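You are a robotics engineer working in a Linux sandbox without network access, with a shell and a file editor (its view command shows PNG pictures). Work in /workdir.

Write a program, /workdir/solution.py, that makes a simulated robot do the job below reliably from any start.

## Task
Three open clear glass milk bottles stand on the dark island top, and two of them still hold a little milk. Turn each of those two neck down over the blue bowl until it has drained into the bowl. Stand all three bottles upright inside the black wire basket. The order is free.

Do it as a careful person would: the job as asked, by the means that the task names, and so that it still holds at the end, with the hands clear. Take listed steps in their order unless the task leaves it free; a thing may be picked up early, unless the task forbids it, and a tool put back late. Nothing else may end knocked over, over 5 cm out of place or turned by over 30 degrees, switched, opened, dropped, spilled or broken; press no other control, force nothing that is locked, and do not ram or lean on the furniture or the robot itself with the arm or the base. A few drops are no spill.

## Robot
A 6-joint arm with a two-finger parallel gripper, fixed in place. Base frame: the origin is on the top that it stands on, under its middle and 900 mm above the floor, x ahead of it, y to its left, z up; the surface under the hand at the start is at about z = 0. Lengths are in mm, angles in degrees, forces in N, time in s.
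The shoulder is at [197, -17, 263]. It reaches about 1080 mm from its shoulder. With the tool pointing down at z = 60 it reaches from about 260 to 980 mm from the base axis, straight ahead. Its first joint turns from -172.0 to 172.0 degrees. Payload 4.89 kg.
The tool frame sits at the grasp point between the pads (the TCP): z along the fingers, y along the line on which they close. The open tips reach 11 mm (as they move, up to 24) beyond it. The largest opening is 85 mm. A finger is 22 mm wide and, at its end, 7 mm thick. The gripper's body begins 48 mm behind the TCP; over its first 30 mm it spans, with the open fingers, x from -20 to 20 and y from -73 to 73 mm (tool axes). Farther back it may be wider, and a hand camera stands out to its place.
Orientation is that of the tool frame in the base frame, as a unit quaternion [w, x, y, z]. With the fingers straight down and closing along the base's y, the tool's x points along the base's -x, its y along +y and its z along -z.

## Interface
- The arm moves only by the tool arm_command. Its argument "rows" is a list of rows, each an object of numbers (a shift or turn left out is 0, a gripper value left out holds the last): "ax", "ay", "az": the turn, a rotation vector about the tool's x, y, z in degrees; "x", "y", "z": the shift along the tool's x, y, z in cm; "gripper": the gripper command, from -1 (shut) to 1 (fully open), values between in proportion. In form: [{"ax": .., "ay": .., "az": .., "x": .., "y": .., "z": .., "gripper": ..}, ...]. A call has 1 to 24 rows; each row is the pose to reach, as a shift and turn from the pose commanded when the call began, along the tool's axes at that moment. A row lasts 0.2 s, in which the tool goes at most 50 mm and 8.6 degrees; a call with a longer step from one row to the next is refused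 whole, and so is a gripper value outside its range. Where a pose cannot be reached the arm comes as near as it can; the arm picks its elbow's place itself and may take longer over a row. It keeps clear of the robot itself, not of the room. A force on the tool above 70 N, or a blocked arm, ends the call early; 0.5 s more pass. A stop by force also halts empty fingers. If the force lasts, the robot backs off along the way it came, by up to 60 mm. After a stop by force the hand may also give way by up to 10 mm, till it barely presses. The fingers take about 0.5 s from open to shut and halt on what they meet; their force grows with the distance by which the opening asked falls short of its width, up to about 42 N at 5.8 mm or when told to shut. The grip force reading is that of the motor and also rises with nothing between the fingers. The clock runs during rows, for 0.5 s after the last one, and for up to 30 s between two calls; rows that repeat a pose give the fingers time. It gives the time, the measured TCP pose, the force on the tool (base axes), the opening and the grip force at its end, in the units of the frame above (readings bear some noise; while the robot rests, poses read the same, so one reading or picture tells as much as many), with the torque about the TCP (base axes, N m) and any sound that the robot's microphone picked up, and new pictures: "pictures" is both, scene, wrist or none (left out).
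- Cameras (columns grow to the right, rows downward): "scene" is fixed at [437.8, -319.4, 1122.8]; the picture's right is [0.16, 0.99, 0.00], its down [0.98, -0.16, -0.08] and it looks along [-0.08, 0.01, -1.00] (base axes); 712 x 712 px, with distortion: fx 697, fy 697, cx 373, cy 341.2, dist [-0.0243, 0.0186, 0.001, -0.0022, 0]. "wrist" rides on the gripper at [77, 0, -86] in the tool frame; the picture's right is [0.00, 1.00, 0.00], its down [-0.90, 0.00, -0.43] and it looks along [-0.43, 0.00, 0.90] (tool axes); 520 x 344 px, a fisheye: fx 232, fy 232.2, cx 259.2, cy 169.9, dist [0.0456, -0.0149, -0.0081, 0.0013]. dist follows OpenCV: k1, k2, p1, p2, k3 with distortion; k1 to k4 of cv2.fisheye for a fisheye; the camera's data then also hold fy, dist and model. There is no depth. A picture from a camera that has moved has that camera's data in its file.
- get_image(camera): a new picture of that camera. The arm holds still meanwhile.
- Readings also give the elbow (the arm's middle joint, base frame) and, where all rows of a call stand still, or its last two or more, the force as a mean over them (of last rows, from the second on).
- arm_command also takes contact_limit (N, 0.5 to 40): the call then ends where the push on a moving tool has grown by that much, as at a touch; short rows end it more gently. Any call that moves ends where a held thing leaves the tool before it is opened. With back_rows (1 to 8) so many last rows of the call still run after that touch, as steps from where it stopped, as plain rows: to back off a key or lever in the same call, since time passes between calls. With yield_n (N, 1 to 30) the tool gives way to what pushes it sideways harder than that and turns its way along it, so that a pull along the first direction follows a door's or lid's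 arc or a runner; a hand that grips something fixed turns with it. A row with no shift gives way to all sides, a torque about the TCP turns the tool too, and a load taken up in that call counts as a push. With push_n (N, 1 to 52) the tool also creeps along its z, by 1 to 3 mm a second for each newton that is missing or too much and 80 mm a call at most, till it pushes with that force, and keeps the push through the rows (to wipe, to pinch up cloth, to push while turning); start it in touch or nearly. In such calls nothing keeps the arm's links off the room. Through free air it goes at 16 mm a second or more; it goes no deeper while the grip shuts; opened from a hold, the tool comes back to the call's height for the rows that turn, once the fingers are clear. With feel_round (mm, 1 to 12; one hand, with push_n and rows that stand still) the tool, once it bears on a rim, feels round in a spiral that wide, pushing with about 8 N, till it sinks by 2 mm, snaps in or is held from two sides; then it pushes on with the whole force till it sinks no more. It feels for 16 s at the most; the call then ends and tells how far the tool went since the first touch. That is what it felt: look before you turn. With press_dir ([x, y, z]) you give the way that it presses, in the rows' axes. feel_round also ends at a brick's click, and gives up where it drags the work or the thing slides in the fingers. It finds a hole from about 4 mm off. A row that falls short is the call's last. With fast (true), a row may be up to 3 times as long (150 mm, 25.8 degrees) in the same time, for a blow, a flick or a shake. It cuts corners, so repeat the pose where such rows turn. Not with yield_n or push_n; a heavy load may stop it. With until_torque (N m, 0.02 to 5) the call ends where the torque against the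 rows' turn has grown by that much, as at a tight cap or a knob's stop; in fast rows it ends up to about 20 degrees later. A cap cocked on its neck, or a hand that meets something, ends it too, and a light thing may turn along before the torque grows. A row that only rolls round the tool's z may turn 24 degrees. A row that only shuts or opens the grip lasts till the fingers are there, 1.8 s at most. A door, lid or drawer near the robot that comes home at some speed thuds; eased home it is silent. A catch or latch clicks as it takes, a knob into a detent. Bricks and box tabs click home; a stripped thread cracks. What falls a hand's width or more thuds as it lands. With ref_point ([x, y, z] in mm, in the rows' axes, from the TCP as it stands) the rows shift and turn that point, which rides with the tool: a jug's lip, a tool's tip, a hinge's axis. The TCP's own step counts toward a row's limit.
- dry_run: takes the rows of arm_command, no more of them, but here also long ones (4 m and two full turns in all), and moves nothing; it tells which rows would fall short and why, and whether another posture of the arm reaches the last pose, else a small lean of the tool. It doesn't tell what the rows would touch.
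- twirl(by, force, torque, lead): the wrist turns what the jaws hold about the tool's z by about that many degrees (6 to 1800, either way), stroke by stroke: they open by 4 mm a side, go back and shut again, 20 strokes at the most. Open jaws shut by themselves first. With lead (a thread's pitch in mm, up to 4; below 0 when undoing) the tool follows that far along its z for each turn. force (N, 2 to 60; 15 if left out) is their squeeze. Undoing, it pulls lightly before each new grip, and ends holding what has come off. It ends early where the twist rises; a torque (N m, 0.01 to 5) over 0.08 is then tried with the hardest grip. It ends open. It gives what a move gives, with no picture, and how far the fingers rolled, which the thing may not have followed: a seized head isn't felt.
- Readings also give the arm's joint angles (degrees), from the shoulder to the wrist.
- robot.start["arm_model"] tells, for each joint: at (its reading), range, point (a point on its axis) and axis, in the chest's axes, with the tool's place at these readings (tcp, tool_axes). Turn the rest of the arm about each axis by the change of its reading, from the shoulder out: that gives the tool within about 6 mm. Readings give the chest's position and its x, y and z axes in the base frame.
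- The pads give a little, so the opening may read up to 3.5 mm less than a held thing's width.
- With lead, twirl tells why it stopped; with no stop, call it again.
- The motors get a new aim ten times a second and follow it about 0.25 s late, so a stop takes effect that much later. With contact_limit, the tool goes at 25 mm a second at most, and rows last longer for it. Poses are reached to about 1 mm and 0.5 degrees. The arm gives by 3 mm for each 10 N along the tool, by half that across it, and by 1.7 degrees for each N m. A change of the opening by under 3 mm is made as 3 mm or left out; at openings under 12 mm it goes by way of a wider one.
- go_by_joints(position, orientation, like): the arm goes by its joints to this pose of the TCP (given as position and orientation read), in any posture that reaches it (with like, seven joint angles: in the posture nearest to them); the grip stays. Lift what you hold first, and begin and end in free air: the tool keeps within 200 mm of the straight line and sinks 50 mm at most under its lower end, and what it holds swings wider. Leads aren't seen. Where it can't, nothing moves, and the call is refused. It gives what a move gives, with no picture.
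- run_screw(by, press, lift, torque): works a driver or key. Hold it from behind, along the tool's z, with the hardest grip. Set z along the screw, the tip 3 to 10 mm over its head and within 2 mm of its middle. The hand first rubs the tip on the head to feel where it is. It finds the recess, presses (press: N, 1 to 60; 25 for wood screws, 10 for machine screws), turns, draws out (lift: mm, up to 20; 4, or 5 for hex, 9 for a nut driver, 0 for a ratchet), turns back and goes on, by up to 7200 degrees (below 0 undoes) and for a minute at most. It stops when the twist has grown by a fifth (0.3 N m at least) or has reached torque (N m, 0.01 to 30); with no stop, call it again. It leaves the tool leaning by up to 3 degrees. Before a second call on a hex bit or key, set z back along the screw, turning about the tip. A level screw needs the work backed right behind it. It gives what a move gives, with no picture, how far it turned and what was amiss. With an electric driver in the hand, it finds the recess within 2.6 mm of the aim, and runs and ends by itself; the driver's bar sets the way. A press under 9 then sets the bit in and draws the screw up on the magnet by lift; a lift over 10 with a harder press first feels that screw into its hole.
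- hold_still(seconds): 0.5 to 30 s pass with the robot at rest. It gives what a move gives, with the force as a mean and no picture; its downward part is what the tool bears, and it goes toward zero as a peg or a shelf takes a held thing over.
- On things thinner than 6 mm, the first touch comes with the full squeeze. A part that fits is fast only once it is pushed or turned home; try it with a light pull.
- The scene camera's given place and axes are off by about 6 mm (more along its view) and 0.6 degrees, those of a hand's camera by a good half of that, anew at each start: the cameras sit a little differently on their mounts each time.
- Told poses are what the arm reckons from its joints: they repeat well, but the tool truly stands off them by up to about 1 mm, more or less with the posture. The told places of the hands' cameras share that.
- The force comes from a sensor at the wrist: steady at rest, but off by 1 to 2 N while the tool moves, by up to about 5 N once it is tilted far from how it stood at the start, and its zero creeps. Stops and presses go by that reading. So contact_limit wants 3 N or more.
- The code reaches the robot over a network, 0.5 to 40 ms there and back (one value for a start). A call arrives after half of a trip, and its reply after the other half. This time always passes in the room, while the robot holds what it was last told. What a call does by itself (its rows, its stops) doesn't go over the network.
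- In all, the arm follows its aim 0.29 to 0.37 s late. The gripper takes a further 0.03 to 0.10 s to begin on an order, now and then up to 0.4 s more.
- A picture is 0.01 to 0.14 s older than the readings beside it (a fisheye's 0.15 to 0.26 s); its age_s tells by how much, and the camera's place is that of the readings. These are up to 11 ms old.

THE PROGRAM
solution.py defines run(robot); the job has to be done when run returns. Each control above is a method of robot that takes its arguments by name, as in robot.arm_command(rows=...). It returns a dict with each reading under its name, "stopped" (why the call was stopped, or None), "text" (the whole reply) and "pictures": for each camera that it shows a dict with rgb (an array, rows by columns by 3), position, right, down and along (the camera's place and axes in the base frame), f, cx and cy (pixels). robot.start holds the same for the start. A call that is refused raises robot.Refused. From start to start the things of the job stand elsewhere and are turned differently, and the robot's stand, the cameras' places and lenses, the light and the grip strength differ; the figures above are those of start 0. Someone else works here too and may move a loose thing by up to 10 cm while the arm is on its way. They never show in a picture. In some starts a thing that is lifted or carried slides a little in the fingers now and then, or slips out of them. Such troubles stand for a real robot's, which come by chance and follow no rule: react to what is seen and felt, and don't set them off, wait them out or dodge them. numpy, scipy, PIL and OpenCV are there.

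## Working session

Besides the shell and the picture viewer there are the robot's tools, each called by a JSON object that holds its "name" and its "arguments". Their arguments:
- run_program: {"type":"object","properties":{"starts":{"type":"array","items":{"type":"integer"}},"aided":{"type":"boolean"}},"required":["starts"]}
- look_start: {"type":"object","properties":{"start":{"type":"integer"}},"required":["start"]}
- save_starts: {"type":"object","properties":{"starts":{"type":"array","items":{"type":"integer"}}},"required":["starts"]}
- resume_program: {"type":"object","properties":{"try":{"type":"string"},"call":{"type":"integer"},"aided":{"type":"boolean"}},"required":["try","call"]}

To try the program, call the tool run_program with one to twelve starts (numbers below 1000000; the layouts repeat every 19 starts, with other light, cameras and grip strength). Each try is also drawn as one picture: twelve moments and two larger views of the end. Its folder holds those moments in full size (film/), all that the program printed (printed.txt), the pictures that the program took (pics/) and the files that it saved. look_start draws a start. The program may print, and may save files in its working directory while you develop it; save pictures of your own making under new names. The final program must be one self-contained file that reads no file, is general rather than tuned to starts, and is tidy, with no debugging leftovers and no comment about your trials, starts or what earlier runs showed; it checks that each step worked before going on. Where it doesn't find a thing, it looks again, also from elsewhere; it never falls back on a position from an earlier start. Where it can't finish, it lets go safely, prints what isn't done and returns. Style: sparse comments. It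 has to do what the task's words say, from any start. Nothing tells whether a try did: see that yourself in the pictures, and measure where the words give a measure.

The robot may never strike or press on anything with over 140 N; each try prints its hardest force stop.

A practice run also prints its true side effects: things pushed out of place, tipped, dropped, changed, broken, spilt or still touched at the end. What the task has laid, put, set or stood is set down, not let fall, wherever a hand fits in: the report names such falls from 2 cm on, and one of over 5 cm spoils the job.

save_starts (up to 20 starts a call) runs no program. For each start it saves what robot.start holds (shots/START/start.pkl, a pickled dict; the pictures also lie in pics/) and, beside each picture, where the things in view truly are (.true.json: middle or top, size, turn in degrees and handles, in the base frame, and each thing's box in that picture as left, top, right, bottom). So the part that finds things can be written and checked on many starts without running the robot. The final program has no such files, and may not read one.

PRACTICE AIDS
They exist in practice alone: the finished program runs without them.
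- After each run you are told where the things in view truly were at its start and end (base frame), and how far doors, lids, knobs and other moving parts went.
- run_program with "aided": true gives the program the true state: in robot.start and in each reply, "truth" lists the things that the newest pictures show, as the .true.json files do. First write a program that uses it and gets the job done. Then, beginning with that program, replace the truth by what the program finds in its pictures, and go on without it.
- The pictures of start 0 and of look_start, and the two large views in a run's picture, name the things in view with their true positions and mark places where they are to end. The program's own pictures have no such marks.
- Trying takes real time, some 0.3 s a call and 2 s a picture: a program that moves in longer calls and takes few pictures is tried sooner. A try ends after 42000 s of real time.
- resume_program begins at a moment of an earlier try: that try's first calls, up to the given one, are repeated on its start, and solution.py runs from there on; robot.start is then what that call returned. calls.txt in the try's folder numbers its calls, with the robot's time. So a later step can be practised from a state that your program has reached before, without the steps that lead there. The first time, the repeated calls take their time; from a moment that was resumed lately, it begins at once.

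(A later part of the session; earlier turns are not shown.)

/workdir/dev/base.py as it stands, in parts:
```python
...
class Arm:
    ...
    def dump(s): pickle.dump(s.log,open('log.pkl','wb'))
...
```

{"name": "run_program", "arguments": {"starts": [29,30,31,32,33,34,35,36,37], "aided": true}}

```text
start 29: the program ran to its end; ended at 85 s after 39 calls; force stops 0; side effects: none; picture: runs/008_start29/film.png
truly, at the start (base frame, mm): capped milk bottle middle [420.0, -144.0, 95.0], turned 80.0 degrees; soup bowl middle [390.0, 100.0, 30.0], turned -180.0 degrees; wire basket top [325.0, -560.0, 4.0], turned -180.0 degrees; capped milk bottle middle [480.0, -282.0, 95.0], turned 81.0 degrees; capped milk bottle middle [530.0, -80.0, 95.0], turned -180.0 degrees; jar lid middle [660.0, 20.0, 99.0], turned -180.0 degrees; breakfast cup middle [634.0, -244.0, 33.0], turned 160.0 degrees; preserve jar middle [540.0, -400.0, 46.0], turned -110.0 degrees; empty jar middle [660.0, 20.0, 52.0], turned -180.0 degrees
truly, at the end (base frame, mm): capped milk bottle middle [420.0, -144.0, 95.0], turned 80.0 degrees; soup bowl middle [390.0, 100.0, 30.0], turned -180.0 degrees; capped milk bottle middle [480.0, -282.0, 95.0], turned 81.0 degrees; capped milk bottle middle [530.0, -80.0, 95.0], turned -180.0 degrees; jar lid middle [660.0, 20.0, 99.0], turned -180.0 degrees; breakfast cup middle [634.0, -244.0, 33.0], turned 160.0 degrees; empty jar middle [660.0, 20.0, 52.0], turned -180.0 degrees; preserve jar middle [540.0, -400.0, 46.0], turned -110.0 degrees; breakfast cup middle [643.0, -374.0, 33.0], turned -165.0 degrees
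truly, parts that move: pepper mill top turns from 0 (shut) to 360 (open) degrees: -0 at the start, -0 to -0 on the way, -0 at the end

start 30: the program ran to its end; ended at 83 s after 39 calls; force stops 0; side effects: none; picture: runs/008_start30/film.png
truly, at the start (base frame, mm): capped milk bottle middle [375.0, -85.0, 95.0], turned -89.0 degrees; soup bowl middle [390.0, 50.0, 30.0], turned -180.0 degrees; wire basket top [325.0, -610.0, 4.0], turned -180.0 degrees; capped milk bottle middle [421.0, -340.0, 95.0], turned 2.0 degrees; capped milk bottle middle [581.0, -136.0, 95.0], turned -5.0 degrees; jar lid middle [660.0, -30.0, 99.0], turned -180.0 degrees; batter bowl middle [600.0, 140.0, 46.0], turned -180.0 degrees; empty jar middle [660.0, -30.0, 52.0], turned -180.0 degrees; egg middle [324.0, 183.0, 36.0], turned -176.0 degrees
truly, at the end (base frame, mm): capped milk bottle middle [375.0, -85.0, 95.0], turned -89.0 degrees; soup bowl middle [390.0, 50.0, 30.0], turned -180.0 degrees; capped milk bottle middle [421.0, -340.0, 95.0], turned 2.0 degrees; capped milk bottle middle [581.0, -136.0, 95.0], turned -5.0 degrees; jar lid middle [660.0, -30.0, 99.0], turned -180.0 degrees; breakfast cup middle [634.0, -294.0, 33.0], turned 160.0 degrees; empty jar middle [660.0, -30.0, 52.0], turned -180.0 degrees; preserve jar middle [540.0, -450.0, 46.0], turned -110.0 degrees; breakfast cup middle [643.0, -424.0, 33.0], turned -165.0 degrees
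truly, parts that move: pepper mill top turns from 0 (shut) to 360 (open) degrees: -0 at the start, -0 to -0 on the way, -0 at the end

start 31: the program ran to its end; ended at 84 s after 39 calls; force stops 0; side effects: none; picture: runs/008_start31/film.png
truly, at the start (base frame, mm): capped milk bottle middle [363.0, -219.0, 95.0], turned 175.0 degrees; soup bowl middle [390.0, 50.0, 30.0], turned -180.0 degrees; wire basket top [325.0, -610.0, 4.0], turned -180.0 degrees; capped milk bottle middle [439.0, -356.0, 95.0], turned 8.0 degrees; capped milk bottle middle [540.0, -88.0, 95.0], turned 179.0 degrees; preserve jar middle [540.0, -450.0, 46.0], turned -110.0 degrees; breakfast cup middle [634.0, -294.0, 33.0], turned 160.0 degrees; dish cloth middle [248.0, -372.0, 1.0], its own corners [[350.0, -260.0, 3.0], [142.0, -269.0, 1.0], [150.0, -478.0, 1.0], [358.0, -469.0, 2.0]], 100% lying open
truly, at the end (base frame, mm): capped milk bottle middle [363.0, -219.0, 95.0], turned 175.0 degrees; soup bowl middle [390.0, 50.0, 30.0], turned -180.0 degrees; capped milk bottle middle [439.0, -356.0, 95.0], turned 8.0 degrees; capped milk bottle middle [540.0, -88.0, 95.0], turned 179.0 degrees; jar lid middle [660.0, -30.0, 99.0], turned -180.0 degrees; empty jar middle [660.0, -30.0, 52.0], turned -180.0 degrees; breakfast cup middle [634.0, -294.0, 33.0], turned 160.0 degrees; preserve jar middle [540.0, -450.0, 46.0], turned -110.0 degrees; breakfast cup middle [643.0, -424.0, 33.0], turned -165.0 degrees; batter bowl middle [600.0, 140.0, 46.0], turned -180.0 degrees
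truly, parts that move: pepper mill top turns from 0 (shut) to 360 (open) degrees: -0 at the start, -0 to -0 on the way, -0 at the end

start 32: the program ran to its end; ended at 83 s after 39 calls; force stops 0; side effects: none; picture: runs/008_start32/film.png
truly, at the start (base frame, mm): capped milk bottle middle [307.0, -210.0, 95.0], turned 3.0 degrees; soup bowl middle [367.0, 50.0, 30.0], turned -175.0 degrees; wire basket top [325.0, -610.0, 4.0], turned -180.0 degrees; capped milk bottle middle [501.0, -314.0, 95.0], turned -99.0 degrees; capped milk bottle middle [530.0, -130.0, 95.0], turned -180.0 degrees; preserve jar middle [540.0, -450.0, 46.0], turned -110.0 degrees; breakfast cup middle [643.0, -424.0, 33.0], turned -165.0 degrees; breakfast cup middle [634.0, -294.0, 33.0], turned 160.0 degrees; dish cloth middle [248.0, -372.0, 1.0], its own corners [[350.0, -260.0, 3.0], [142.0, -269.0, 1.0], [150.0, -478.0, 1.0], [358.0, -469.0, 2.0]], 100% lying open; wire basket middle [325.0, -610.0, 52.0], turned -180.0 degrees
truly, at the end (base frame, mm): capped milk bottle middle [307.0, -210.0, 95.0], turned 3.0 degrees; soup bowl middle [367.0, 50.0, 30.0], turned -175.0 degrees; capped milk bottle middle [501.0, -314.0, 95.0], turned -99.0 degrees; capped milk bottle middle [530.0, -130.0, 95.0], turned -180.0 degrees; jar lid middle [660.0, -30.0, 99.0], turned -180.0 degrees; breakfast cup middle [634.0, -294.0, 33.0], turned 160.0 degrees; empty jar middle [660.0, -30.0, 52.0], turned -180.0 degrees; breakfast cup middle [643.0, -424.0, 33.0], turned -165.0 degrees
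truly, parts that move: pepper mill top turns from 0 (shut) to 360 (open) degrees: -0 at the start, -0 to -0 on the way, -0 at the end

start 33: the program ran to its end; ended at 80 s after 39 calls; force stops 0; side effects: none; picture: runs/008_start33/film.png
truly, at the start (base frame, mm): capped milk bottle middle [316.0, -98.0, 95.0], turned 2.0 degrees; soup bowl middle [396.0, 61.0, 30.0], turned 82.0 degrees; wire basket top [325.0, -560.0, 4.0], turned -180.0 degrees; capped milk bottle middle [416.0, -112.0, 95.0], turned -1.0 degrees; capped milk bottle middle [691.0, -103.0, 95.0], turned -178.0 degrees; jar lid middle [660.0, 20.0, 99.0], turned -180.0 degrees; empty jar middle [660.0, 20.0, 52.0], turned -180.0 degrees; milk jug middle [216.0, 79.0, 60.0], turned -100.0 degrees; batter bowl middle [600.0, 190.0, 46.0], turned -180.0 degrees
truly, at the end (base frame, mm): capped milk bottle middle [316.0, -98.0, 95.0], turned 2.0 degrees; soup bowl middle [396.0, 61.0, 30.0], turned 82.0 degrees; capped milk bottle middle [416.0, -112.0, 95.0], turned -1.0 degrees; capped milk bottle middle [691.0, -103.0, 95.0], turned -178.0 degrees; jar lid middle [660.0, 20.0, 99.0], turned -180.0 degrees; breakfast cup middle [634.0, -244.0, 33.0], turned 160.0 degrees; empty jar middle [660.0, 20.0, 52.0], turned -180.0 degrees; breakfast cup middle [643.0, -374.0, 33.0], turned -165.0 degrees; preserve jar middle [540.0, -400.0, 46.0], turned -110.0 degrees
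truly, parts that move: pepper mill top turns from 0 (shut) to 360 (open) degrees: -0 at the start, -0 to -0 on the way, -0 at the end

start 34: the program ran to its end; ended at 89 s after 40 calls; force stops 0; side effects: none; picture: runs/008_start34/film.png
truly, at the start (base frame, mm): capped milk bottle middle [348.0, -71.0, 95.0], turned 96.0 degrees; soup bowl middle [390.0, 50.0, 30.0], turned -180.0 degrees; wire basket top [325.0, -610.0, 4.0], turned -180.0 degrees; capped milk bottle middle [489.0, -247.0, 95.0], turned -91.0 degrees; capped milk bottle middle [485.0, -70.0, 95.0], turned -2.0 degrees; wire basket middle [325.0, -610.0, 52.0], turned -180.0 degrees; salt jar lid middle [281.0, -860.0, 99.0], turned 155.0 degrees; dish cloth middle [248.0, -372.0, 1.0], its own corners [[350.0, -260.0, 3.0], [142.0, -269.0, 1.0], [150.0, -478.0, 1.0], [358.0, -469.0, 2.0]], 100% lying open; pepper mill top middle [381.0, -850.0, 118.0], turned to -0.0 degrees (shut 0.0, open 360.0); sugar pot lid middle [92.0, -840.0, 78.0], turned -180.0 degrees; salt shaker lid middle [331.0, -895.0, 130.0], turned -180.0 degrees
truly, at the end (base frame, mm): capped milk bottle middle [348.0, -71.0, 95.0], turned 96.0 degrees; soup bowl middle [390.0, 50.0, 30.0], turned -180.0 degrees; capped milk bottle middle [485.0, -70.0, 95.0], turned -2.0 degrees; jar lid middle [660.0, -30.0, 99.0], turned -180.0 degrees; empty jar middle [660.0, -30.0, 52.0], turned -180.0 degrees; breakfast cup middle [634.0, -294.0, 33.0], turned 160.0 degrees; batter bowl middle [600.0, 140.0, 46.0], turned -180.0 degrees; preserve jar middle [540.0, -450.0, 46.0], turned -110.0 degrees; milk jug middle [216.0, 29.0, 60.0], turned -100.0 degrees
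truly, parts that move: pepper mill top turns from 0 (shut) to 360 (open) degrees: -0 at the start, -0 to -0 on the way, -0 at the end

start 35: the program ran to its end; ended at 85 s after 39 calls; force stops 0; side effects: none; picture: runs/008_start35/film.png
truly, at the start (base frame, mm): capped milk bottle middle [441.0, -78.0, 95.0], turned 46.0 degrees; soup bowl middle [400.0, 136.0, 30.0], turned -45.0 degrees; wire basket top [802.0, -343.0, 4.0], turned -135.0 degrees; capped milk bottle middle [710.0, -57.0, 95.0], turned 136.0 degrees; capped milk bottle middle [703.0, 236.0, 95.0], turned -128.0 degrees; jar lid middle [629.0, 304.0, 99.0], turned -135.0 degrees; batter bowl middle [467.0, 382.0, 46.0], turned -135.0 degrees; egg middle [241.0, 217.0, 36.0], turned -131.0 degrees; empty jar middle [629.0, 304.0, 52.0], turned -135.0 degrees; egg middle [202.0, 251.0, 36.0], turned -131.0 degrees; egg middle [207.0, 177.0, 36.0], turned -131.0 degrees
truly, at the end (base frame, mm): capped milk bottle middle [441.0, -78.0, 95.0], turned 46.0 degrees; soup bowl middle [400.0, 136.0, 30.0], turned -45.0 degrees; capped milk bottle middle [710.0, -57.0, 95.0], turned 136.0 degrees; capped milk bottle middle [703.0, 236.0, 95.0], turned -128.0 degrees; jar lid middle [629.0, 304.0, 99.0], turned -135.0 degrees; breakfast cup middle [798.0, 99.0, 33.0], turned -155.0 degrees; empty jar middle [629.0, 304.0, 52.0], turned -135.0 degrees; breakfast cup middle [897.0, 13.0, 33.0], turned -120.0 degrees
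truly, parts that move: pepper mill top turns from 0 (shut) to 360 (open) degrees: -0 at the start, -0 to -0 on the way, -0 at the end

start 36: the program ran to its end; ended at 82 s after 39 calls; force stops 0; side effects: none; picture: runs/008_start36/film.png
truly, at the start (base frame, mm): capped milk bottle middle [372.0, -165.0, 95.0], turned -86.0 degrees; soup bowl middle [390.0, 0.0, 30.0], turned -180.0 degrees; wire basket top [325.0, -660.0, 4.0], turned -180.0 degrees; capped milk bottle middle [472.0, -322.0, 95.0], turned 0.0 degrees; capped milk bottle middle [627.0, -175.0, 95.0], turned 6.0 degrees; jar lid middle [660.0, -80.0, 99.0], turned -180.0 degrees; batter bowl middle [600.0, 90.0, 46.0], turned -180.0 degrees; empty jar middle [660.0, -80.0, 52.0], turned -180.0 degrees; egg middle [324.0, 133.0, 36.0], turned -176.0 degrees; egg middle [320.0, 185.0, 36.0], turned -176.0 degrees
truly, at the end (base frame, mm): capped milk bottle middle [372.0, -165.0, 95.0], turned -86.0 degrees; soup bowl middle [390.0, 0.0, 30.0], turned -180.0 degrees; capped milk bottle middle [472.0, -322.0, 95.0], turned 0.0 degrees; capped milk bottle middle [627.0, -175.0, 95.0], turned 6.0 degrees; jar lid middle [660.0, -80.0, 99.0], turned -180.0 degrees; breakfast cup middle [634.0, -344.0, 33.0], turned 160.0 degrees; empty jar middle [660.0, -80.0, 52.0], turned -180.0 degrees; breakfast cup middle [643.0, -474.0, 33.0], turned -165.0 degrees
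truly, parts that move: pepper mill top turns from 0 (shut) to 360 (open) degrees: -0 at the start, -0 to -0 on the way, -0 at the end

start 37: the program ran to its end; ended at 82 s after 39 calls; force stops 0; side effects: none; picture: runs/008_start37/film.png
truly, at the start (base frame, mm): capped milk bottle middle [380.0, -154.0, 95.0], turned 51.0 degrees; soup bowl middle [394.0, 156.0, 30.0], turned 157.0 degrees; wire basket top [715.0, -445.0, 4.0], turned -140.0 degrees; capped milk bottle middle [677.0, -11.0, 95.0], turned -143.0 degrees; capped milk bottle middle [609.0, 161.0, 95.0], turned 134.0 degrees; jar lid middle [629.0, 304.0, 99.0], turned -135.0 degrees; breakfast cup middle [798.0, 99.0, 33.0], turned -155.0 degrees; empty jar middle [629.0, 304.0, 52.0], turned -135.0 degrees; milk jug middle [274.0, 32.0, 60.0], turned -55.0 degrees; preserve jar middle [841.0, -78.0, 46.0], turned -65.0 degrees; dish cloth middle [580.0, -229.0, 1.0], its own corners [[573.0, -78.0, 3.0], [432.0, -231.0, 1.0], [586.0, -373.0, 1.0], [726.0, -220.0, 2.0]], 100% lying open
truly, at the end (base frame, mm): capped milk bottle middle [380.0, -154.0, 95.0], turned 51.0 degrees; soup bowl middle [394.0, 156.0, 30.0], turned 157.0 degrees; wire basket top [715.0, -445.0, 4.0], turned -140.0 degrees; capped milk bottle middle [609.0, 161.0, 95.0], turned 134.0 degrees; jar lid middle [629.0, 304.0, 99.0], turned -135.0 degrees; breakfast cup middle [798.0, 99.0, 33.0], turned -155.0 degrees; empty jar middle [629.0, 304.0, 52.0], turned -135.0 degrees; preserve jar middle [841.0, -78.0, 46.0], turned -65.0 degrees; breakfast cup middle [897.0, 14.0, 33.0], turned -120.0 degrees
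truly, parts that move: pepper mill top turns from 0 (shut) to 360 (open) degrees: -0 at the start, -0 to -0 on the way, -0 at the end
```

```bash
cd /workdir/dev; rm -f c_*.pkl
cat > p1_kin.py <<'E'
"""Drain two glass milk bottles into the blue bowl and stand all three in the wire basket.

Glass and black wire hardly show on the dark granite, so each wrist picture is
laid over the scene camera's picture of the top: the granite cancels, and the
outlines of what stands on it remain. Bottles are held by the neck.
Lengths are in mm and angles in degrees, in the base frame.
"""
import itertools

import cv2
import numpy as np
from scipy.optimize import least_squares
from scipy.spatial.transform import Rotation

# Things
BOTTLE_Z, BOTTLE_R = np.array([(0, 36), (4, 37), (110, 37), (160, 22), (190, 22)], float).T
BOTTLE_H = 190.0
BOWL_R, BOWL_H = 72.0, 59.0
BASKET_RIM, BASKET_H = (166.0, 118.0), 79.0
BASKET_FLOOR, BASKET_FLOOR_Z = (114.0, 82.0), 5.0

# Robot
AXIS = np.array([60.0, 0.0, 263.0])
UPPER, FORE, SIDE, WRIST, TOOL = 425.0, 392.0, 134.0, 100.0, 242.1
Q_MIN = np.array([-118, -60, 16, -58, 11, -171])
Q_MAX = np.array([118, 100, 152, 262, 166, 171])
TOOL_DOWN = np.diag([-1.0, 1.0, -1.0])
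TOOL_LEVEL = np.array([[0, 0, 1], [0, -1, 0], [1, 0, 0]], float)
CAMERA_AT, CAMERA_LEAN = np.array([77.0, 0.0, -86.0]), 25.5


# ---------------------------------------------------------------- kinematics

def rot(axis, degrees):
    a = np.radians(np.asarray(degrees, float))
    i, j = (axis + 1) % 3, (axis + 2) % 3
    R = np.zeros(a.shape + (3, 3))
    R[..., axis, axis] = 1
    R[..., i, i] = R[..., j, j] = np.cos(a)
    R[..., j, i] = np.sin(a)
    R[..., i, j] = -np.sin(a)
    return R


def unit(degrees):
    a = np.radians(degrees)
    return np.stack([np.cos(a), np.sin(a)], -1)


def bearing(xy):
    return np.degrees(np.arctan2(xy[1] - AXIS[1], xy[0] - AXIS[0]))


def tool_axes(heading, pitch, roll=0.0):
    """Fingers toward heading, pitch below level; at roll 0 the camera is on top."""
    return rot(2, heading) @ rot(1, pitch) @ TOOL_LEVEL @ rot(2, roll)


def arm_points(q):
    """Shoulder, elbow, first wrist joint and wrist centre, and the arm's sideways axis."""
    turn = rot(2, q[..., 0])
    out, side, up = turn[..., 0], turn[..., 1], turn[..., 2]
    a, b = np.radians(q[..., 1:2]), np.radians(q[..., 1:2] + q[..., 2:3])
    c = b - np.radians(q[..., 3:4])
    elbow = AXIS + UPPER * (np.sin(a) * out + np.cos(a) * up)
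    wrist = elbow + FORE * (np.sin(b) * out + np.cos(b) * up)
    centre = wrist + SIDE * side + WRIST * (np.cos(c) * out - np.sin(c) * up)
    return AXIS + 0 * side, elbow, wrist, centre, side


def forward(q):
    R = (rot(2, q[..., 0]) @ rot(1, q[..., 1] + q[..., 2] - q[..., 3])
         @ rot(0, 90 - q[..., 4]) @ TOOL_DOWN @ rot(2, q[..., 5]))
    return arm_points(q)[3] + TOOL * R[..., 2], R


def inverse(p, R):
    """Joint angles in the elbow-up posture; NaN where out of reach."""
    c = p - TOOL * R[..., 2] - AXIS
    r = np.hypot(c[..., 0], c[..., 1])
    with np.errstate(invalid="ignore"):
        q1 = np.arctan2(c[..., 1], c[..., 0]) - np.arcsin(SIDE / r)
        M = rot(2, -np.degrees(q1)) @ R @ TOOL_DOWN
        lean = np.arctan2(M[..., 0, 2], M[..., 2, 2])
        u = np.sqrt(r * r - SIDE ** 2) - WRIST * np.cos(lean)
        v = c[..., 2] + WRIST * np.sin(lean)
        q3 = np.arccos((u * u + v * v - UPPER ** 2 - FORE ** 2) / (2 * UPPER * FORE))
        q2 = np.arctan2(u, v) - np.arctan2(FORE * np.sin(q3), UPPER + FORE * np.cos(q3))
        q5 = np.arccos(np.clip(-M[..., 1, 2], -1, 1))
    q6 = -np.arctan2(M[..., 1, 0], M[..., 1, 1])
    return np.degrees(np.stack([q1, q2, q3, q2 + q3 - lean, q5, q6], -1))


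def in_range(q):
    return ((q > Q_MIN) & (q < Q_MAX)).all(-1)


def arm_balls(q):
    """Balls (x, y, z, radius) around the arm's links, shoulder first."""
    shoulder, elbow, wrist, centre, side = arm_points(q)
    bend = wrist + SIDE * side
    links = [(shoulder, shoulder + 165 * side, 66, 4),
             (shoulder + 138 * side, elbow + 138 * side, 56, 10),
             (elbow + 165 * side, elbow - 15 * side, 66, 5),
             (elbow + 7 * side, wrist + 7 * side, 46, 11),
             (wrist - 12 * side, bend, 50, 5),
             (bend - 0.15 * (centre - bend), centre + 0.12 * (centre - bend), 50, 4)]
    return np.stack([np.concatenate([a + (b - a) * t, np.full(a.shape[:-1] + (1,), r)], -1)
                     for a, b, r, n in links for t in np.linspace(0, 1, n)], -2)


def hand_balls(opening):
    """Balls around the hand, in the tool frame."""
    half = opening / 2
    balls = [(0, 0, z, 41) for z in (-115, -145, -175, -205)]
    balls += [(0, 0, -242, 52), (-40, 0, -90, 20), (-40, 0, -110, 20), (80, 0, -96, 22), (55, 0, -108, 16)]
    for s in (-1, 1):
        balls += [(0, s * (half + 6), z, 12) for z in (10, -5, -20)]
        balls += [(0, s * (half + 15), -35, 16), (0, s * (38 + half / 2), -60, 18),
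                  (0, s * 55, -82, 20), (0, s * 20, -72, 25)]
    return np.array(balls, float)


def placed(balls, p, R):
    centres = p[..., None, :] + balls[:, :3] @ np.swapaxes(R, -1, -2)
    return np.concatenate([centres, np.broadcast_to(balls[:, 3:], centres.shape[:-1] + (1,))], -1)

E
cat > p2_vision.py <<'E'

# -------------------------------------------------------------------- cameras

RES = 1.5
AREA = (0, 1080, -960, 720)


def blur(image, sigma):
    return cv2.GaussianBlur(image, (0, 0), sigma)


def disc(radius):
    return cv2.getStructuringElement(cv2.MORPH_ELLIPSE, (2 * radius + 1,) * 2)


def grid(x0, x1, y0, y1, step):
    return np.stack(np.meshgrid(np.arange(x0, x1, step), np.arange(y0, y1, step), indexing="ij"), -1).astype(float)


def square(xy, reach, step):
    return grid(xy[0] - reach, xy[0] + reach + step / 2, xy[1] - reach, xy[1] + reach + step / 2, step)


def lookup(image, rows, columns):
    """Bilinear lookup at arrays of any shape; zero outside."""
    shape, n = rows.shape, rows.size
    maps = [np.resize(a.astype(np.float32), (n // 1024 + 1, 1024)) for a in (columns, rows)]
    found = cv2.remap(image, *maps, cv2.INTER_LINEAR)
    return found.reshape((-1,) + image.shape[2:])[:n].reshape(shape + image.shape[2:])


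class View:
    """A picture, its camera's pose and the pixels that the robot does not hide."""

    FINGER = np.array([(78, 198), (78, 260), (95, 305), (0, 310), (0, 350),
                       (260, 350), (260, 270), (160, 250), (115, 198)])

    def __init__(self, picture, q):
        self.lens = {k: picture[k] for k in ("f", "fy", "cx", "cy", "dist", "model")}
        axes = np.stack([picture["right"], picture["down"], picture["along"]], 1)
        self.told = np.array(picture["position"], float), Rotation.from_matrix(axes).as_matrix()
        self.C, self.R = self.told
        self.rgb = picture["rgb"].astype(np.float32)
        h, w = self.rgb.shape[:2]
        mask = np.zeros((h, w), np.uint8)
        mask[3:-3, 3:-3] = 1
        if picture["model"] == "fisheye":
            v, u = np.mgrid[:h, :w]
            mask[np.hypot(u - picture["cx"], v - picture["cy"]) > 250] = 0
            for s in (-1, 1):
                cv2.fillPoly(mask, [(self.FINGER * [s, 1] + [w // 2, 0]).astype(np.int32)], 0)
        else:
            for ball in np.vstack([arm_balls(q), placed(hand_balls(85), *forward(q))]):
                depth = (ball[:3] - self.C) @ self.R[:, 2]
                u, v = self.project(ball[:3])
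                if depth > ball[3] and max(abs(u), abs(v)) < 1e4:
                    cv2.circle(mask, (int(u), int(v)), int(1.1 * picture["f"] * (ball[3] + 16) / depth), 0, -1)
        self.mask = mask.astype(np.float32)

    def correct(self, x):
        """Shift (mm) and turn (degrees) the told pose along the camera's own axes."""
        C, R = self.told
        self.C, self.R = C + R @ x[:3], R @ Rotation.from_rotvec(x[3:], degrees=True).as_matrix()

    def project(self, points):
        x, y, z = np.moveaxis((points - self.C) @ self.R, -1, 0)
        k = self.lens["dist"]
        if self.lens["model"] == "fisheye":
            r = np.hypot(x, y) + 1e-9
            t = np.arctan2(r, z)
            s = t * np.polyval([k[3], k[2], k[1], k[0], 1], t * t) / r
            u, v = x * s, y * s
        else:
            x, y = x / z, y / z
            r2 = x * x + y * y
            s = np.polyval([k[4], k[1], k[0], 1], r2)
            u = x * s + 2 * k[2] * x * y + k[3] * (r2 + 2 * x * x)
            v = y * s + k[2] * (r2 + 2 * y * y) + 2 * k[3] * x * y
        return self.lens["f"] * u + self.lens["cx"], self.lens["fy"] * v + self.lens["cy"]

    def colours(self, xy, z=0.0):
        """Colours at a 2D array of level points, and where they are valid."""
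        points = np.concatenate([xy, np.full(xy.shape[:-1] + (1,), z)], -1)
        u, v = (a.astype(np.float32) for a in self.project(points))
        steep = np.linalg.norm(xy - self.C[:2], axis=-1) < 1.75 * (self.C[2] - z)
        valid = (cv2.remap(self.mask, u, v, cv2.INTER_LINEAR) > 0.99) & steep
        return cv2.remap(self.rgb, u, v, cv2.INTER_CUBIC, borderMode=cv2.BORDER_REPLICATE), valid

    def rays(self, xy):
        return (np.c_[xy, np.zeros(len(xy))] - self.C) @ self.R

    def ground(self, rays):
        d = rays @ self.R.T
        return self.C[:2] - d[:, :2] * self.C[2] / d[:, 2:]

    def behind(self, xy, z):
        """The point of the top that lies behind a point at height z."""
        return self.C[:2] + (xy - self.C[:2]) * (self.C[2] / (self.C[2] - z))

    def at(self, image, xy):
        return lookup(image, (xy[..., 0] - self.origin[0]) / RES, (xy[..., 1] - self.origin[1]) / RES)

    def compare(self, scene):
        """Subtract the scene camera's picture of the top and map what remains."""
        xy = square(self.C, 560, RES)
        self.origin = xy[0, 0]
        seen, valid = self.colours(xy)
        known, known_valid = scene.colours(xy)
        valid = cv2.erode((valid & known_valid).astype(np.uint8), disc(3)) > 0
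        seen = blur(seen, 0.7)

        # The fit takes up the cameras' different colours and sharpness.
        far = (((xy - self.C[:2]) ** 2).sum(-1, keepdims=True) / self.C[2] ** 2).astype(np.float32)
        fine, middle, coarse = (blur(known, s) for s in (0.9, 1.8, 3.2))
        detail = np.stack([(fine - middle)[..., 1], (middle - coarse)[..., 1], middle[..., 1]], -1)
        terms = np.concatenate([middle, np.ones_like(far), far, detail[..., :2], far * detail], -1)
        dark = valid & (known.max(-1) < 150) & (seen.max(-1) < 170)
        if dark.sum() < 2000:
            self.maps = np.zeros(valid.shape + (4,), np.float32)
            self.wire, self.bare = self.maps[..., :2].copy(), self.maps[..., 0].copy()
            return
        a, b = terms[dark][::7], seen[dark][::7]
        use = np.ones(len(a), bool)
        for _ in range(5):
            fit = np.linalg.lstsq(a[use], b[use], rcond=None)[0]
            miss = np.abs(b - a @ fit).max(-1)
            use = miss < 1.5 * np.median(miss)
        expected = terms @ fit.astype(np.float32)
        rest = seen - expected

        gx, gy = cv2.Sobel(rest, -1, 0, 1), cv2.Sobel(rest, -1, 1, 0)
        xx, yy, xy = (gx * gx).sum(-1), (gy * gy).sum(-1), (gx * gy).sum(-1)
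        total = xx + yy + 8 * np.percentile((xx + yy)[dark], 40)
        self.maps = np.stack([(xx - yy) / total, 2 * xy / total, (xx + yy) / total, np.ones_like(total)], -1)
        self.maps = (self.maps * valid[..., None]).astype(np.float32)

        red = blur(rest[..., 0], 0.8)
        xx, yy, xy = cv2.Sobel(red, -1, 0, 2), cv2.Sobel(red, -1, 2, 0), cv2.Sobel(red, -1, 1, 1)
        size = np.hypot(xx - yy, 2 * xy)
        weight = valid * (xx + yy > 0) / (size + 3 * np.percentile(size[dark], 40))
        self.wire = np.stack([(xx - yy) * weight, 2 * xy * weight], -1).astype(np.float32)

        pattern, left = (blur((blur(a[..., 0], 1) - blur(a[..., 0], 4)) ** 2, 3.5) for a in (expected, rest))
        self.bare = (valid & (left < 0.12 * pattern) & (pattern > 0.15 * np.median(pattern[dark]))).astype(np.float32)


def speckles(view, xy):
    rgb, valid = view.colours(xy)
    grey = rgb @ np.float32([0.5, 0.4, 0.1])
    return blur(grey, 1.0) - blur(grey, 3.5), valid


def match_granite(scene, view, reach, half=16):
    """Rays of both cameras to the same patches of granite."""
    step = 2.0
    xy = square(view.C, 560, step)
    (a, a_valid), (b, b_valid) = speckles(scene, xy), speckles(view, xy)
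    whole = cv2.erode((a_valid & b_valid).astype(np.uint8), np.ones((2 * half + 1,) * 2))
    n = int(reach / step)
    pairs = []
    for i, j in itertools.product(range(half + n, len(a) - half - n - 1, 18), repeat=2):
        patch = b[i - half:i + half + 1, j - half:j + half + 1]
        if not whole[i, j] or patch.std() > 12:
            continue
        around = a[i - half - n:i + half + n + 1, j - half - n:j + half + n + 1]
        c = cv2.matchTemplate(around, patch, cv2.TM_CCOEFF_NORMED)
        _, top, _, (v, u) = cv2.minMaxLoc(c)
        if top < 0.65 or min(u, v) == 0 or max(u, v) == 2 * n:
            continue
        below, above = np.array([c[u - 1, v], c[u, v - 1]]), np.array([c[u + 1, v], c[u, v + 1]])
        bend = 2 * top - below - above
        if bend.min() > 0.06:
            pairs.append((xy[i, j] + step * (np.array([u, v]) - n + (above - below) / (2 * bend)), xy[i, j]))
    pairs = np.array(pairs).reshape(-1, 2, 2)
    return scene.rays(pairs[:, 0]), view.rays(pairs[:, 1])


SCENE_SLACK = np.array([8, 8, 12, 0.8, 0.8, 0.8])
MOUNT_SLACK = np.array([4, 4, 4, 0.5, 0.5, 0.5])
POSE_SLACK = np.array([0.6, 0.6, 0.6, 0.08, 0.08, 0.08])


def calibrate(scene, views):
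    """Correct both cameras so that all views agree on the granite; returns the wrist mount's error."""
    slack = np.r_[SCENE_SLACK, MOUNT_SLACK, np.tile(POSE_SLACK, len(views))]
    x = np.zeros(len(slack))

    def misfit(x, matches):
        scene.correct(x[:6])
        for view, own in zip(views, x[12:].reshape(-1, 6)):
            view.correct(x[6:12] + own)
        gaps = [(scene.ground(a) - view.ground(b)).ravel() for view, (a, b) in zip(views, matches)]
        return np.concatenate(gaps + [x / slack])

    for reach in (44, 8):
        matches = [match_granite(scene, view, reach) for view in views]
        x = least_squares(misfit, x, args=(matches,), loss="soft_l1", x_scale=slack, max_nfev=20).x
        misfit(x, matches)
    return x[6:12]


def register(scene, view, mount):
    """Bring one more wrist view into line with the calibrated scene camera."""
    view.correct(mount)
    a, b = match_granite(scene, view, 12)

    def misfit(x):
        view.correct(mount + x)
        return np.r_[(scene.ground(a) - view.ground(b)).ravel(), x / (2 * POSE_SLACK)]

    misfit(least_squares(misfit, np.zeros(6), loss="soft_l1", x_scale=POSE_SLACK, max_nfev=15).x)


def merge(scene, newer):
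    """Take over what a newer scene picture shows."""
    both = (scene.mask * newer.mask > 0) & (scene.rgb.max(-1) < 150)
    gain = np.median(scene.rgb[both] + 5, 0) / np.median(newer.rgb[both] + 5, 0) if both.sum() > 1000 else 1
    share = np.where(scene.mask > 0, blur(cv2.erode(newer.mask, disc(10)), 4) * newer.mask, newer.mask)[..., None]
    scene.rgb = ((1 - share) * scene.rgb + share * gain * newer.rgb).astype(np.float32)
    scene.mask = np.maximum(scene.mask, newer.mask)

E
cat > prep.py <<'E'
import glob,os,pickle,time,sys
exec(open('p1_kin.py').read()+open('p2_vision.py').read())
def load(d):
    L=pickle.load(open(d+'/log.pkl','rb'))
    Q=lambda l:np.delete(l['joint angles'],2)
    S=[View(l['pictures']['scene'],Q(l)) for l in L if 'scene' in l['pictures']]
    scene=S[0]
    for s in S[1:]: merge(scene,s)
    W=[(l['tag'],View(l['pictures']['wrist'],Q(l))) for l in L[1:]]
    return scene,W,L
if __name__=='__main__':
  for d in sorted(glob.glob('../runs/00[78]*')):
    scene,W,L=load(d); t=time.time()
    m=calibrate(scene,[v for tg,v in W if tg=='survey']); t=time.time()-t
    for tg,v in W:
        if tg!='survey': register(scene,v,m)
    T=[t for l in L for t in l['truth']]
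    truth=dict(bottles=np.array([t['centre'][:2] for t in L[0]['truth'] if 'bottle' in t['name']]),bowl=np.array([t['centre'][:2] for t in T if t['name']=='soup bowl'][0]),basket=np.array([t['top'][:2]+[t['yaw']] for t in T if t['name']=='wire basket' and 'top' in t][0]),
      all={(t['name'],tuple(np.round(np.array(t['centre'])/10))):t for t in T if 'centre' in t})
    pickle.dump((scene.__dict__,[(g,v.__dict__) for g,v in W],truth),open('c_'+d[-2:]+'.pkl','wb'))
    print(d[-2:],m.round(1),round(t,1),len(truth['bottles']),end=' | ')
E
time python3 prep.py
```

```text
19 [ 0.5  5.1 -1.  -0.3  0.   0.6] 3.3 3 | 20 [2.  1.3 0.6 0.2 0.3 0.1] 3.0 3 | 21 [ 3.6  0.9 -0.6 -0.1 -0.1 -0.3] 2.7 3 | 22 [-2.   7.  -2.3 -0.2  0.2 -0.4] 2.6 3 | 23 [ 2.5 -2.   0.7  0.3 -0.1  0. ] 3.3 3 | 24 [ 2.9  5.6  3.6 -0.  -0.2 -0.2] 2.7 3 | 25 [-0.2  1.5  0.7 -0.3  0.1  0.4] 3.3 3 | 26 [ 4.5  0.3 -5.   0.2  0.2  0.6] 2.9 3 | 27 [ 1.   2.4 -3.   0.2 -0.4 -0.2] 3.1 3 | 28 [ 4.3  0.  10.2  0.3  0.4  0.4] 2.8 3 | 29 [ 1.1  3.4  3.4  0.   0.3 -0.4] 2.9 3 | 30 [ 1.   7.   1.3 -0.2 -0.1 -0.6] 3.3 3 | 31 [ 0.8  3.  -2.3  0.2 -0.   0.3] 3.2 3 | 32 [ 3.7  0.7 -6.4 -0.2 -0.2 -0. ] 2.9 3 | 33 [ 1.1  1.   4.4 -0.2  0.   0.1] 2.9 3 | 34 [ 1.1 -0.8 -0.4 -0.4 -0.   0.1] 3.0 3 | 35 [ 3.   1.7 -0.7 -0.1  0.1 -0.3] 3.6 3 | 36 [-0.6  1.3 -9.2  0.2  0.1 -0.1] 3.3 3 | 37 [ 2.2  2.4 -2.5  0.2 -0.2  0.3] 3.1 3 | 
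real	1m11.759s
user	1m30.696s
sys	0m2.235s
```

```bash
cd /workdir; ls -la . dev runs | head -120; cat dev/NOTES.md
```

```text
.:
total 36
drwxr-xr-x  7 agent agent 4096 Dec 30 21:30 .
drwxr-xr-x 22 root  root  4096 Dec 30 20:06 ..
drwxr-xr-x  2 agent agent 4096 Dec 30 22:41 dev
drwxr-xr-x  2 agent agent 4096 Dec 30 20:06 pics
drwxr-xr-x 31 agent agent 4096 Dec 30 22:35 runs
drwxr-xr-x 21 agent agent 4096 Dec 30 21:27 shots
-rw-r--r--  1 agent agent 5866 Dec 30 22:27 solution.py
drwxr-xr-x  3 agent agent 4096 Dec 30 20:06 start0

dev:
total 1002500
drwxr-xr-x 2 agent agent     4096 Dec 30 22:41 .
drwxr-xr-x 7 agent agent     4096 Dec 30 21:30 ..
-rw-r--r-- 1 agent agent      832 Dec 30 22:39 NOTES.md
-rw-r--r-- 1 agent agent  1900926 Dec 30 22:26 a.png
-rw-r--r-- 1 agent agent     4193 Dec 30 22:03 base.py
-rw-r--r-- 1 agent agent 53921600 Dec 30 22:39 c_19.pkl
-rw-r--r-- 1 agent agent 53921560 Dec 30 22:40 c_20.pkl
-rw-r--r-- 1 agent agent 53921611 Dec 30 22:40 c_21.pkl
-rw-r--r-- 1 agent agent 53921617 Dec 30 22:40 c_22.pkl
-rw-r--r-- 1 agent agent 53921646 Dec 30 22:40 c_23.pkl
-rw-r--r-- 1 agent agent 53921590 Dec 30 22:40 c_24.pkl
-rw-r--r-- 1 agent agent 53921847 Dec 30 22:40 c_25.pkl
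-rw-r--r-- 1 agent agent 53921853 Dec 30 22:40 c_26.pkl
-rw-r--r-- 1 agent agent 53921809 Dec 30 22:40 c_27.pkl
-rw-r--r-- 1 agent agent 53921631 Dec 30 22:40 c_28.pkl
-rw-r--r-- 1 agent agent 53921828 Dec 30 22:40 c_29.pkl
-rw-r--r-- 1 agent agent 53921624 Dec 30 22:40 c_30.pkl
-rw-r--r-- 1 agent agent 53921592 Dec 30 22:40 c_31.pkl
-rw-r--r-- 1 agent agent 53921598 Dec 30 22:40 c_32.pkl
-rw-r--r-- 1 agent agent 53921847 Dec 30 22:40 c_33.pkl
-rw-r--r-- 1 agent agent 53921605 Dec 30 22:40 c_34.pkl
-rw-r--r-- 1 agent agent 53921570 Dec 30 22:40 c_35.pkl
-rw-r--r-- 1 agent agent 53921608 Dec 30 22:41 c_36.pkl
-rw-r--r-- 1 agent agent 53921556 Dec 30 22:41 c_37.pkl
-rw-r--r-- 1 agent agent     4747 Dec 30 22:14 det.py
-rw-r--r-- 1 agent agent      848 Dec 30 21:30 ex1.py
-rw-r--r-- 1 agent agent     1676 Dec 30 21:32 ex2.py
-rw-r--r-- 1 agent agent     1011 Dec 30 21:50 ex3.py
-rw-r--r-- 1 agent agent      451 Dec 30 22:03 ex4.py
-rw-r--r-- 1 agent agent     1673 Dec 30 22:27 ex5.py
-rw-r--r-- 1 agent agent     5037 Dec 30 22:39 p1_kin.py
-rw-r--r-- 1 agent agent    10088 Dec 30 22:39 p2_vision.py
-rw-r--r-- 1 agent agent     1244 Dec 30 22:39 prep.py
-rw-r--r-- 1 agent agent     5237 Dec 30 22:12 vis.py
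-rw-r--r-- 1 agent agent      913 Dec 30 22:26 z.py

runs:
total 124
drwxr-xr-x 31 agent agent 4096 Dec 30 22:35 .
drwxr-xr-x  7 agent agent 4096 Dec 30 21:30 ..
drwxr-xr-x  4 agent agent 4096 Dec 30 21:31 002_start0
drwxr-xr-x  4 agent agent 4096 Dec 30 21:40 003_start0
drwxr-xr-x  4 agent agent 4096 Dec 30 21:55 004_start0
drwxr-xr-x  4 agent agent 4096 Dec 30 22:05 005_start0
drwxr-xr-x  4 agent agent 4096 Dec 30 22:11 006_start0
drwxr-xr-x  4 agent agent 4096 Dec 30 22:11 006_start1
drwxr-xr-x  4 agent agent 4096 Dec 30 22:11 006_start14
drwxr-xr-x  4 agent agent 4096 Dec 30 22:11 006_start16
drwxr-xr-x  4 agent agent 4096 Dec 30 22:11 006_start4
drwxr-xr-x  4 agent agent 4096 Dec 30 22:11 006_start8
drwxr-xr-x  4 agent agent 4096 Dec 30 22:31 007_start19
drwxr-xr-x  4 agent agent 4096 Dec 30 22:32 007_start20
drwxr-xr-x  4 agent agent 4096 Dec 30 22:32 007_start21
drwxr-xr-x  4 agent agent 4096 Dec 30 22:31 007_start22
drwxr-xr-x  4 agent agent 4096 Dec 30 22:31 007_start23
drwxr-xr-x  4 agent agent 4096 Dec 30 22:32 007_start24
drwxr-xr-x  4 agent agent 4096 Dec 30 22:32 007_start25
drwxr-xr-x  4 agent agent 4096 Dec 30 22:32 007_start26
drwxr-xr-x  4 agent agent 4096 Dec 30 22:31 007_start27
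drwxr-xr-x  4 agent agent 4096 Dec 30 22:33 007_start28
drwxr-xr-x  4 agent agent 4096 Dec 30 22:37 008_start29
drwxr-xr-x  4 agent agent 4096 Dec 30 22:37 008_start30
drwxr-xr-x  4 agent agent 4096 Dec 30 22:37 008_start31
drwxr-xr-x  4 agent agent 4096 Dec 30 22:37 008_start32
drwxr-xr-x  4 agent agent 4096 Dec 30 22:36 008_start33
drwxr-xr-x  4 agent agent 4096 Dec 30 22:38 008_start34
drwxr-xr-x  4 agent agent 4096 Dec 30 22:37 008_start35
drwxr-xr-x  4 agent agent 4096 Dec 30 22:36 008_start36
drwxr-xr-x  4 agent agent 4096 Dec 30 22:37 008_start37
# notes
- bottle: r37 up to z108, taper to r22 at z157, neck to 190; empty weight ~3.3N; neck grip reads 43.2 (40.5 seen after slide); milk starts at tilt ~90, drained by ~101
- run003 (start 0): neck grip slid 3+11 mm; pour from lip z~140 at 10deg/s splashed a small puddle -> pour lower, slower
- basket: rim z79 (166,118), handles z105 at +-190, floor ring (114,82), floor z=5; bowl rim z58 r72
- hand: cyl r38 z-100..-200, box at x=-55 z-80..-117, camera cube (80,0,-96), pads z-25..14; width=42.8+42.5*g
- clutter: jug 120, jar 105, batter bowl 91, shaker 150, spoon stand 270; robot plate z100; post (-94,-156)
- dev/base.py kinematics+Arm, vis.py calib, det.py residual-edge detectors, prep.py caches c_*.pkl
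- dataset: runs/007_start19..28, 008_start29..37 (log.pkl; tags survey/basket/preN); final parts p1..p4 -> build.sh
```

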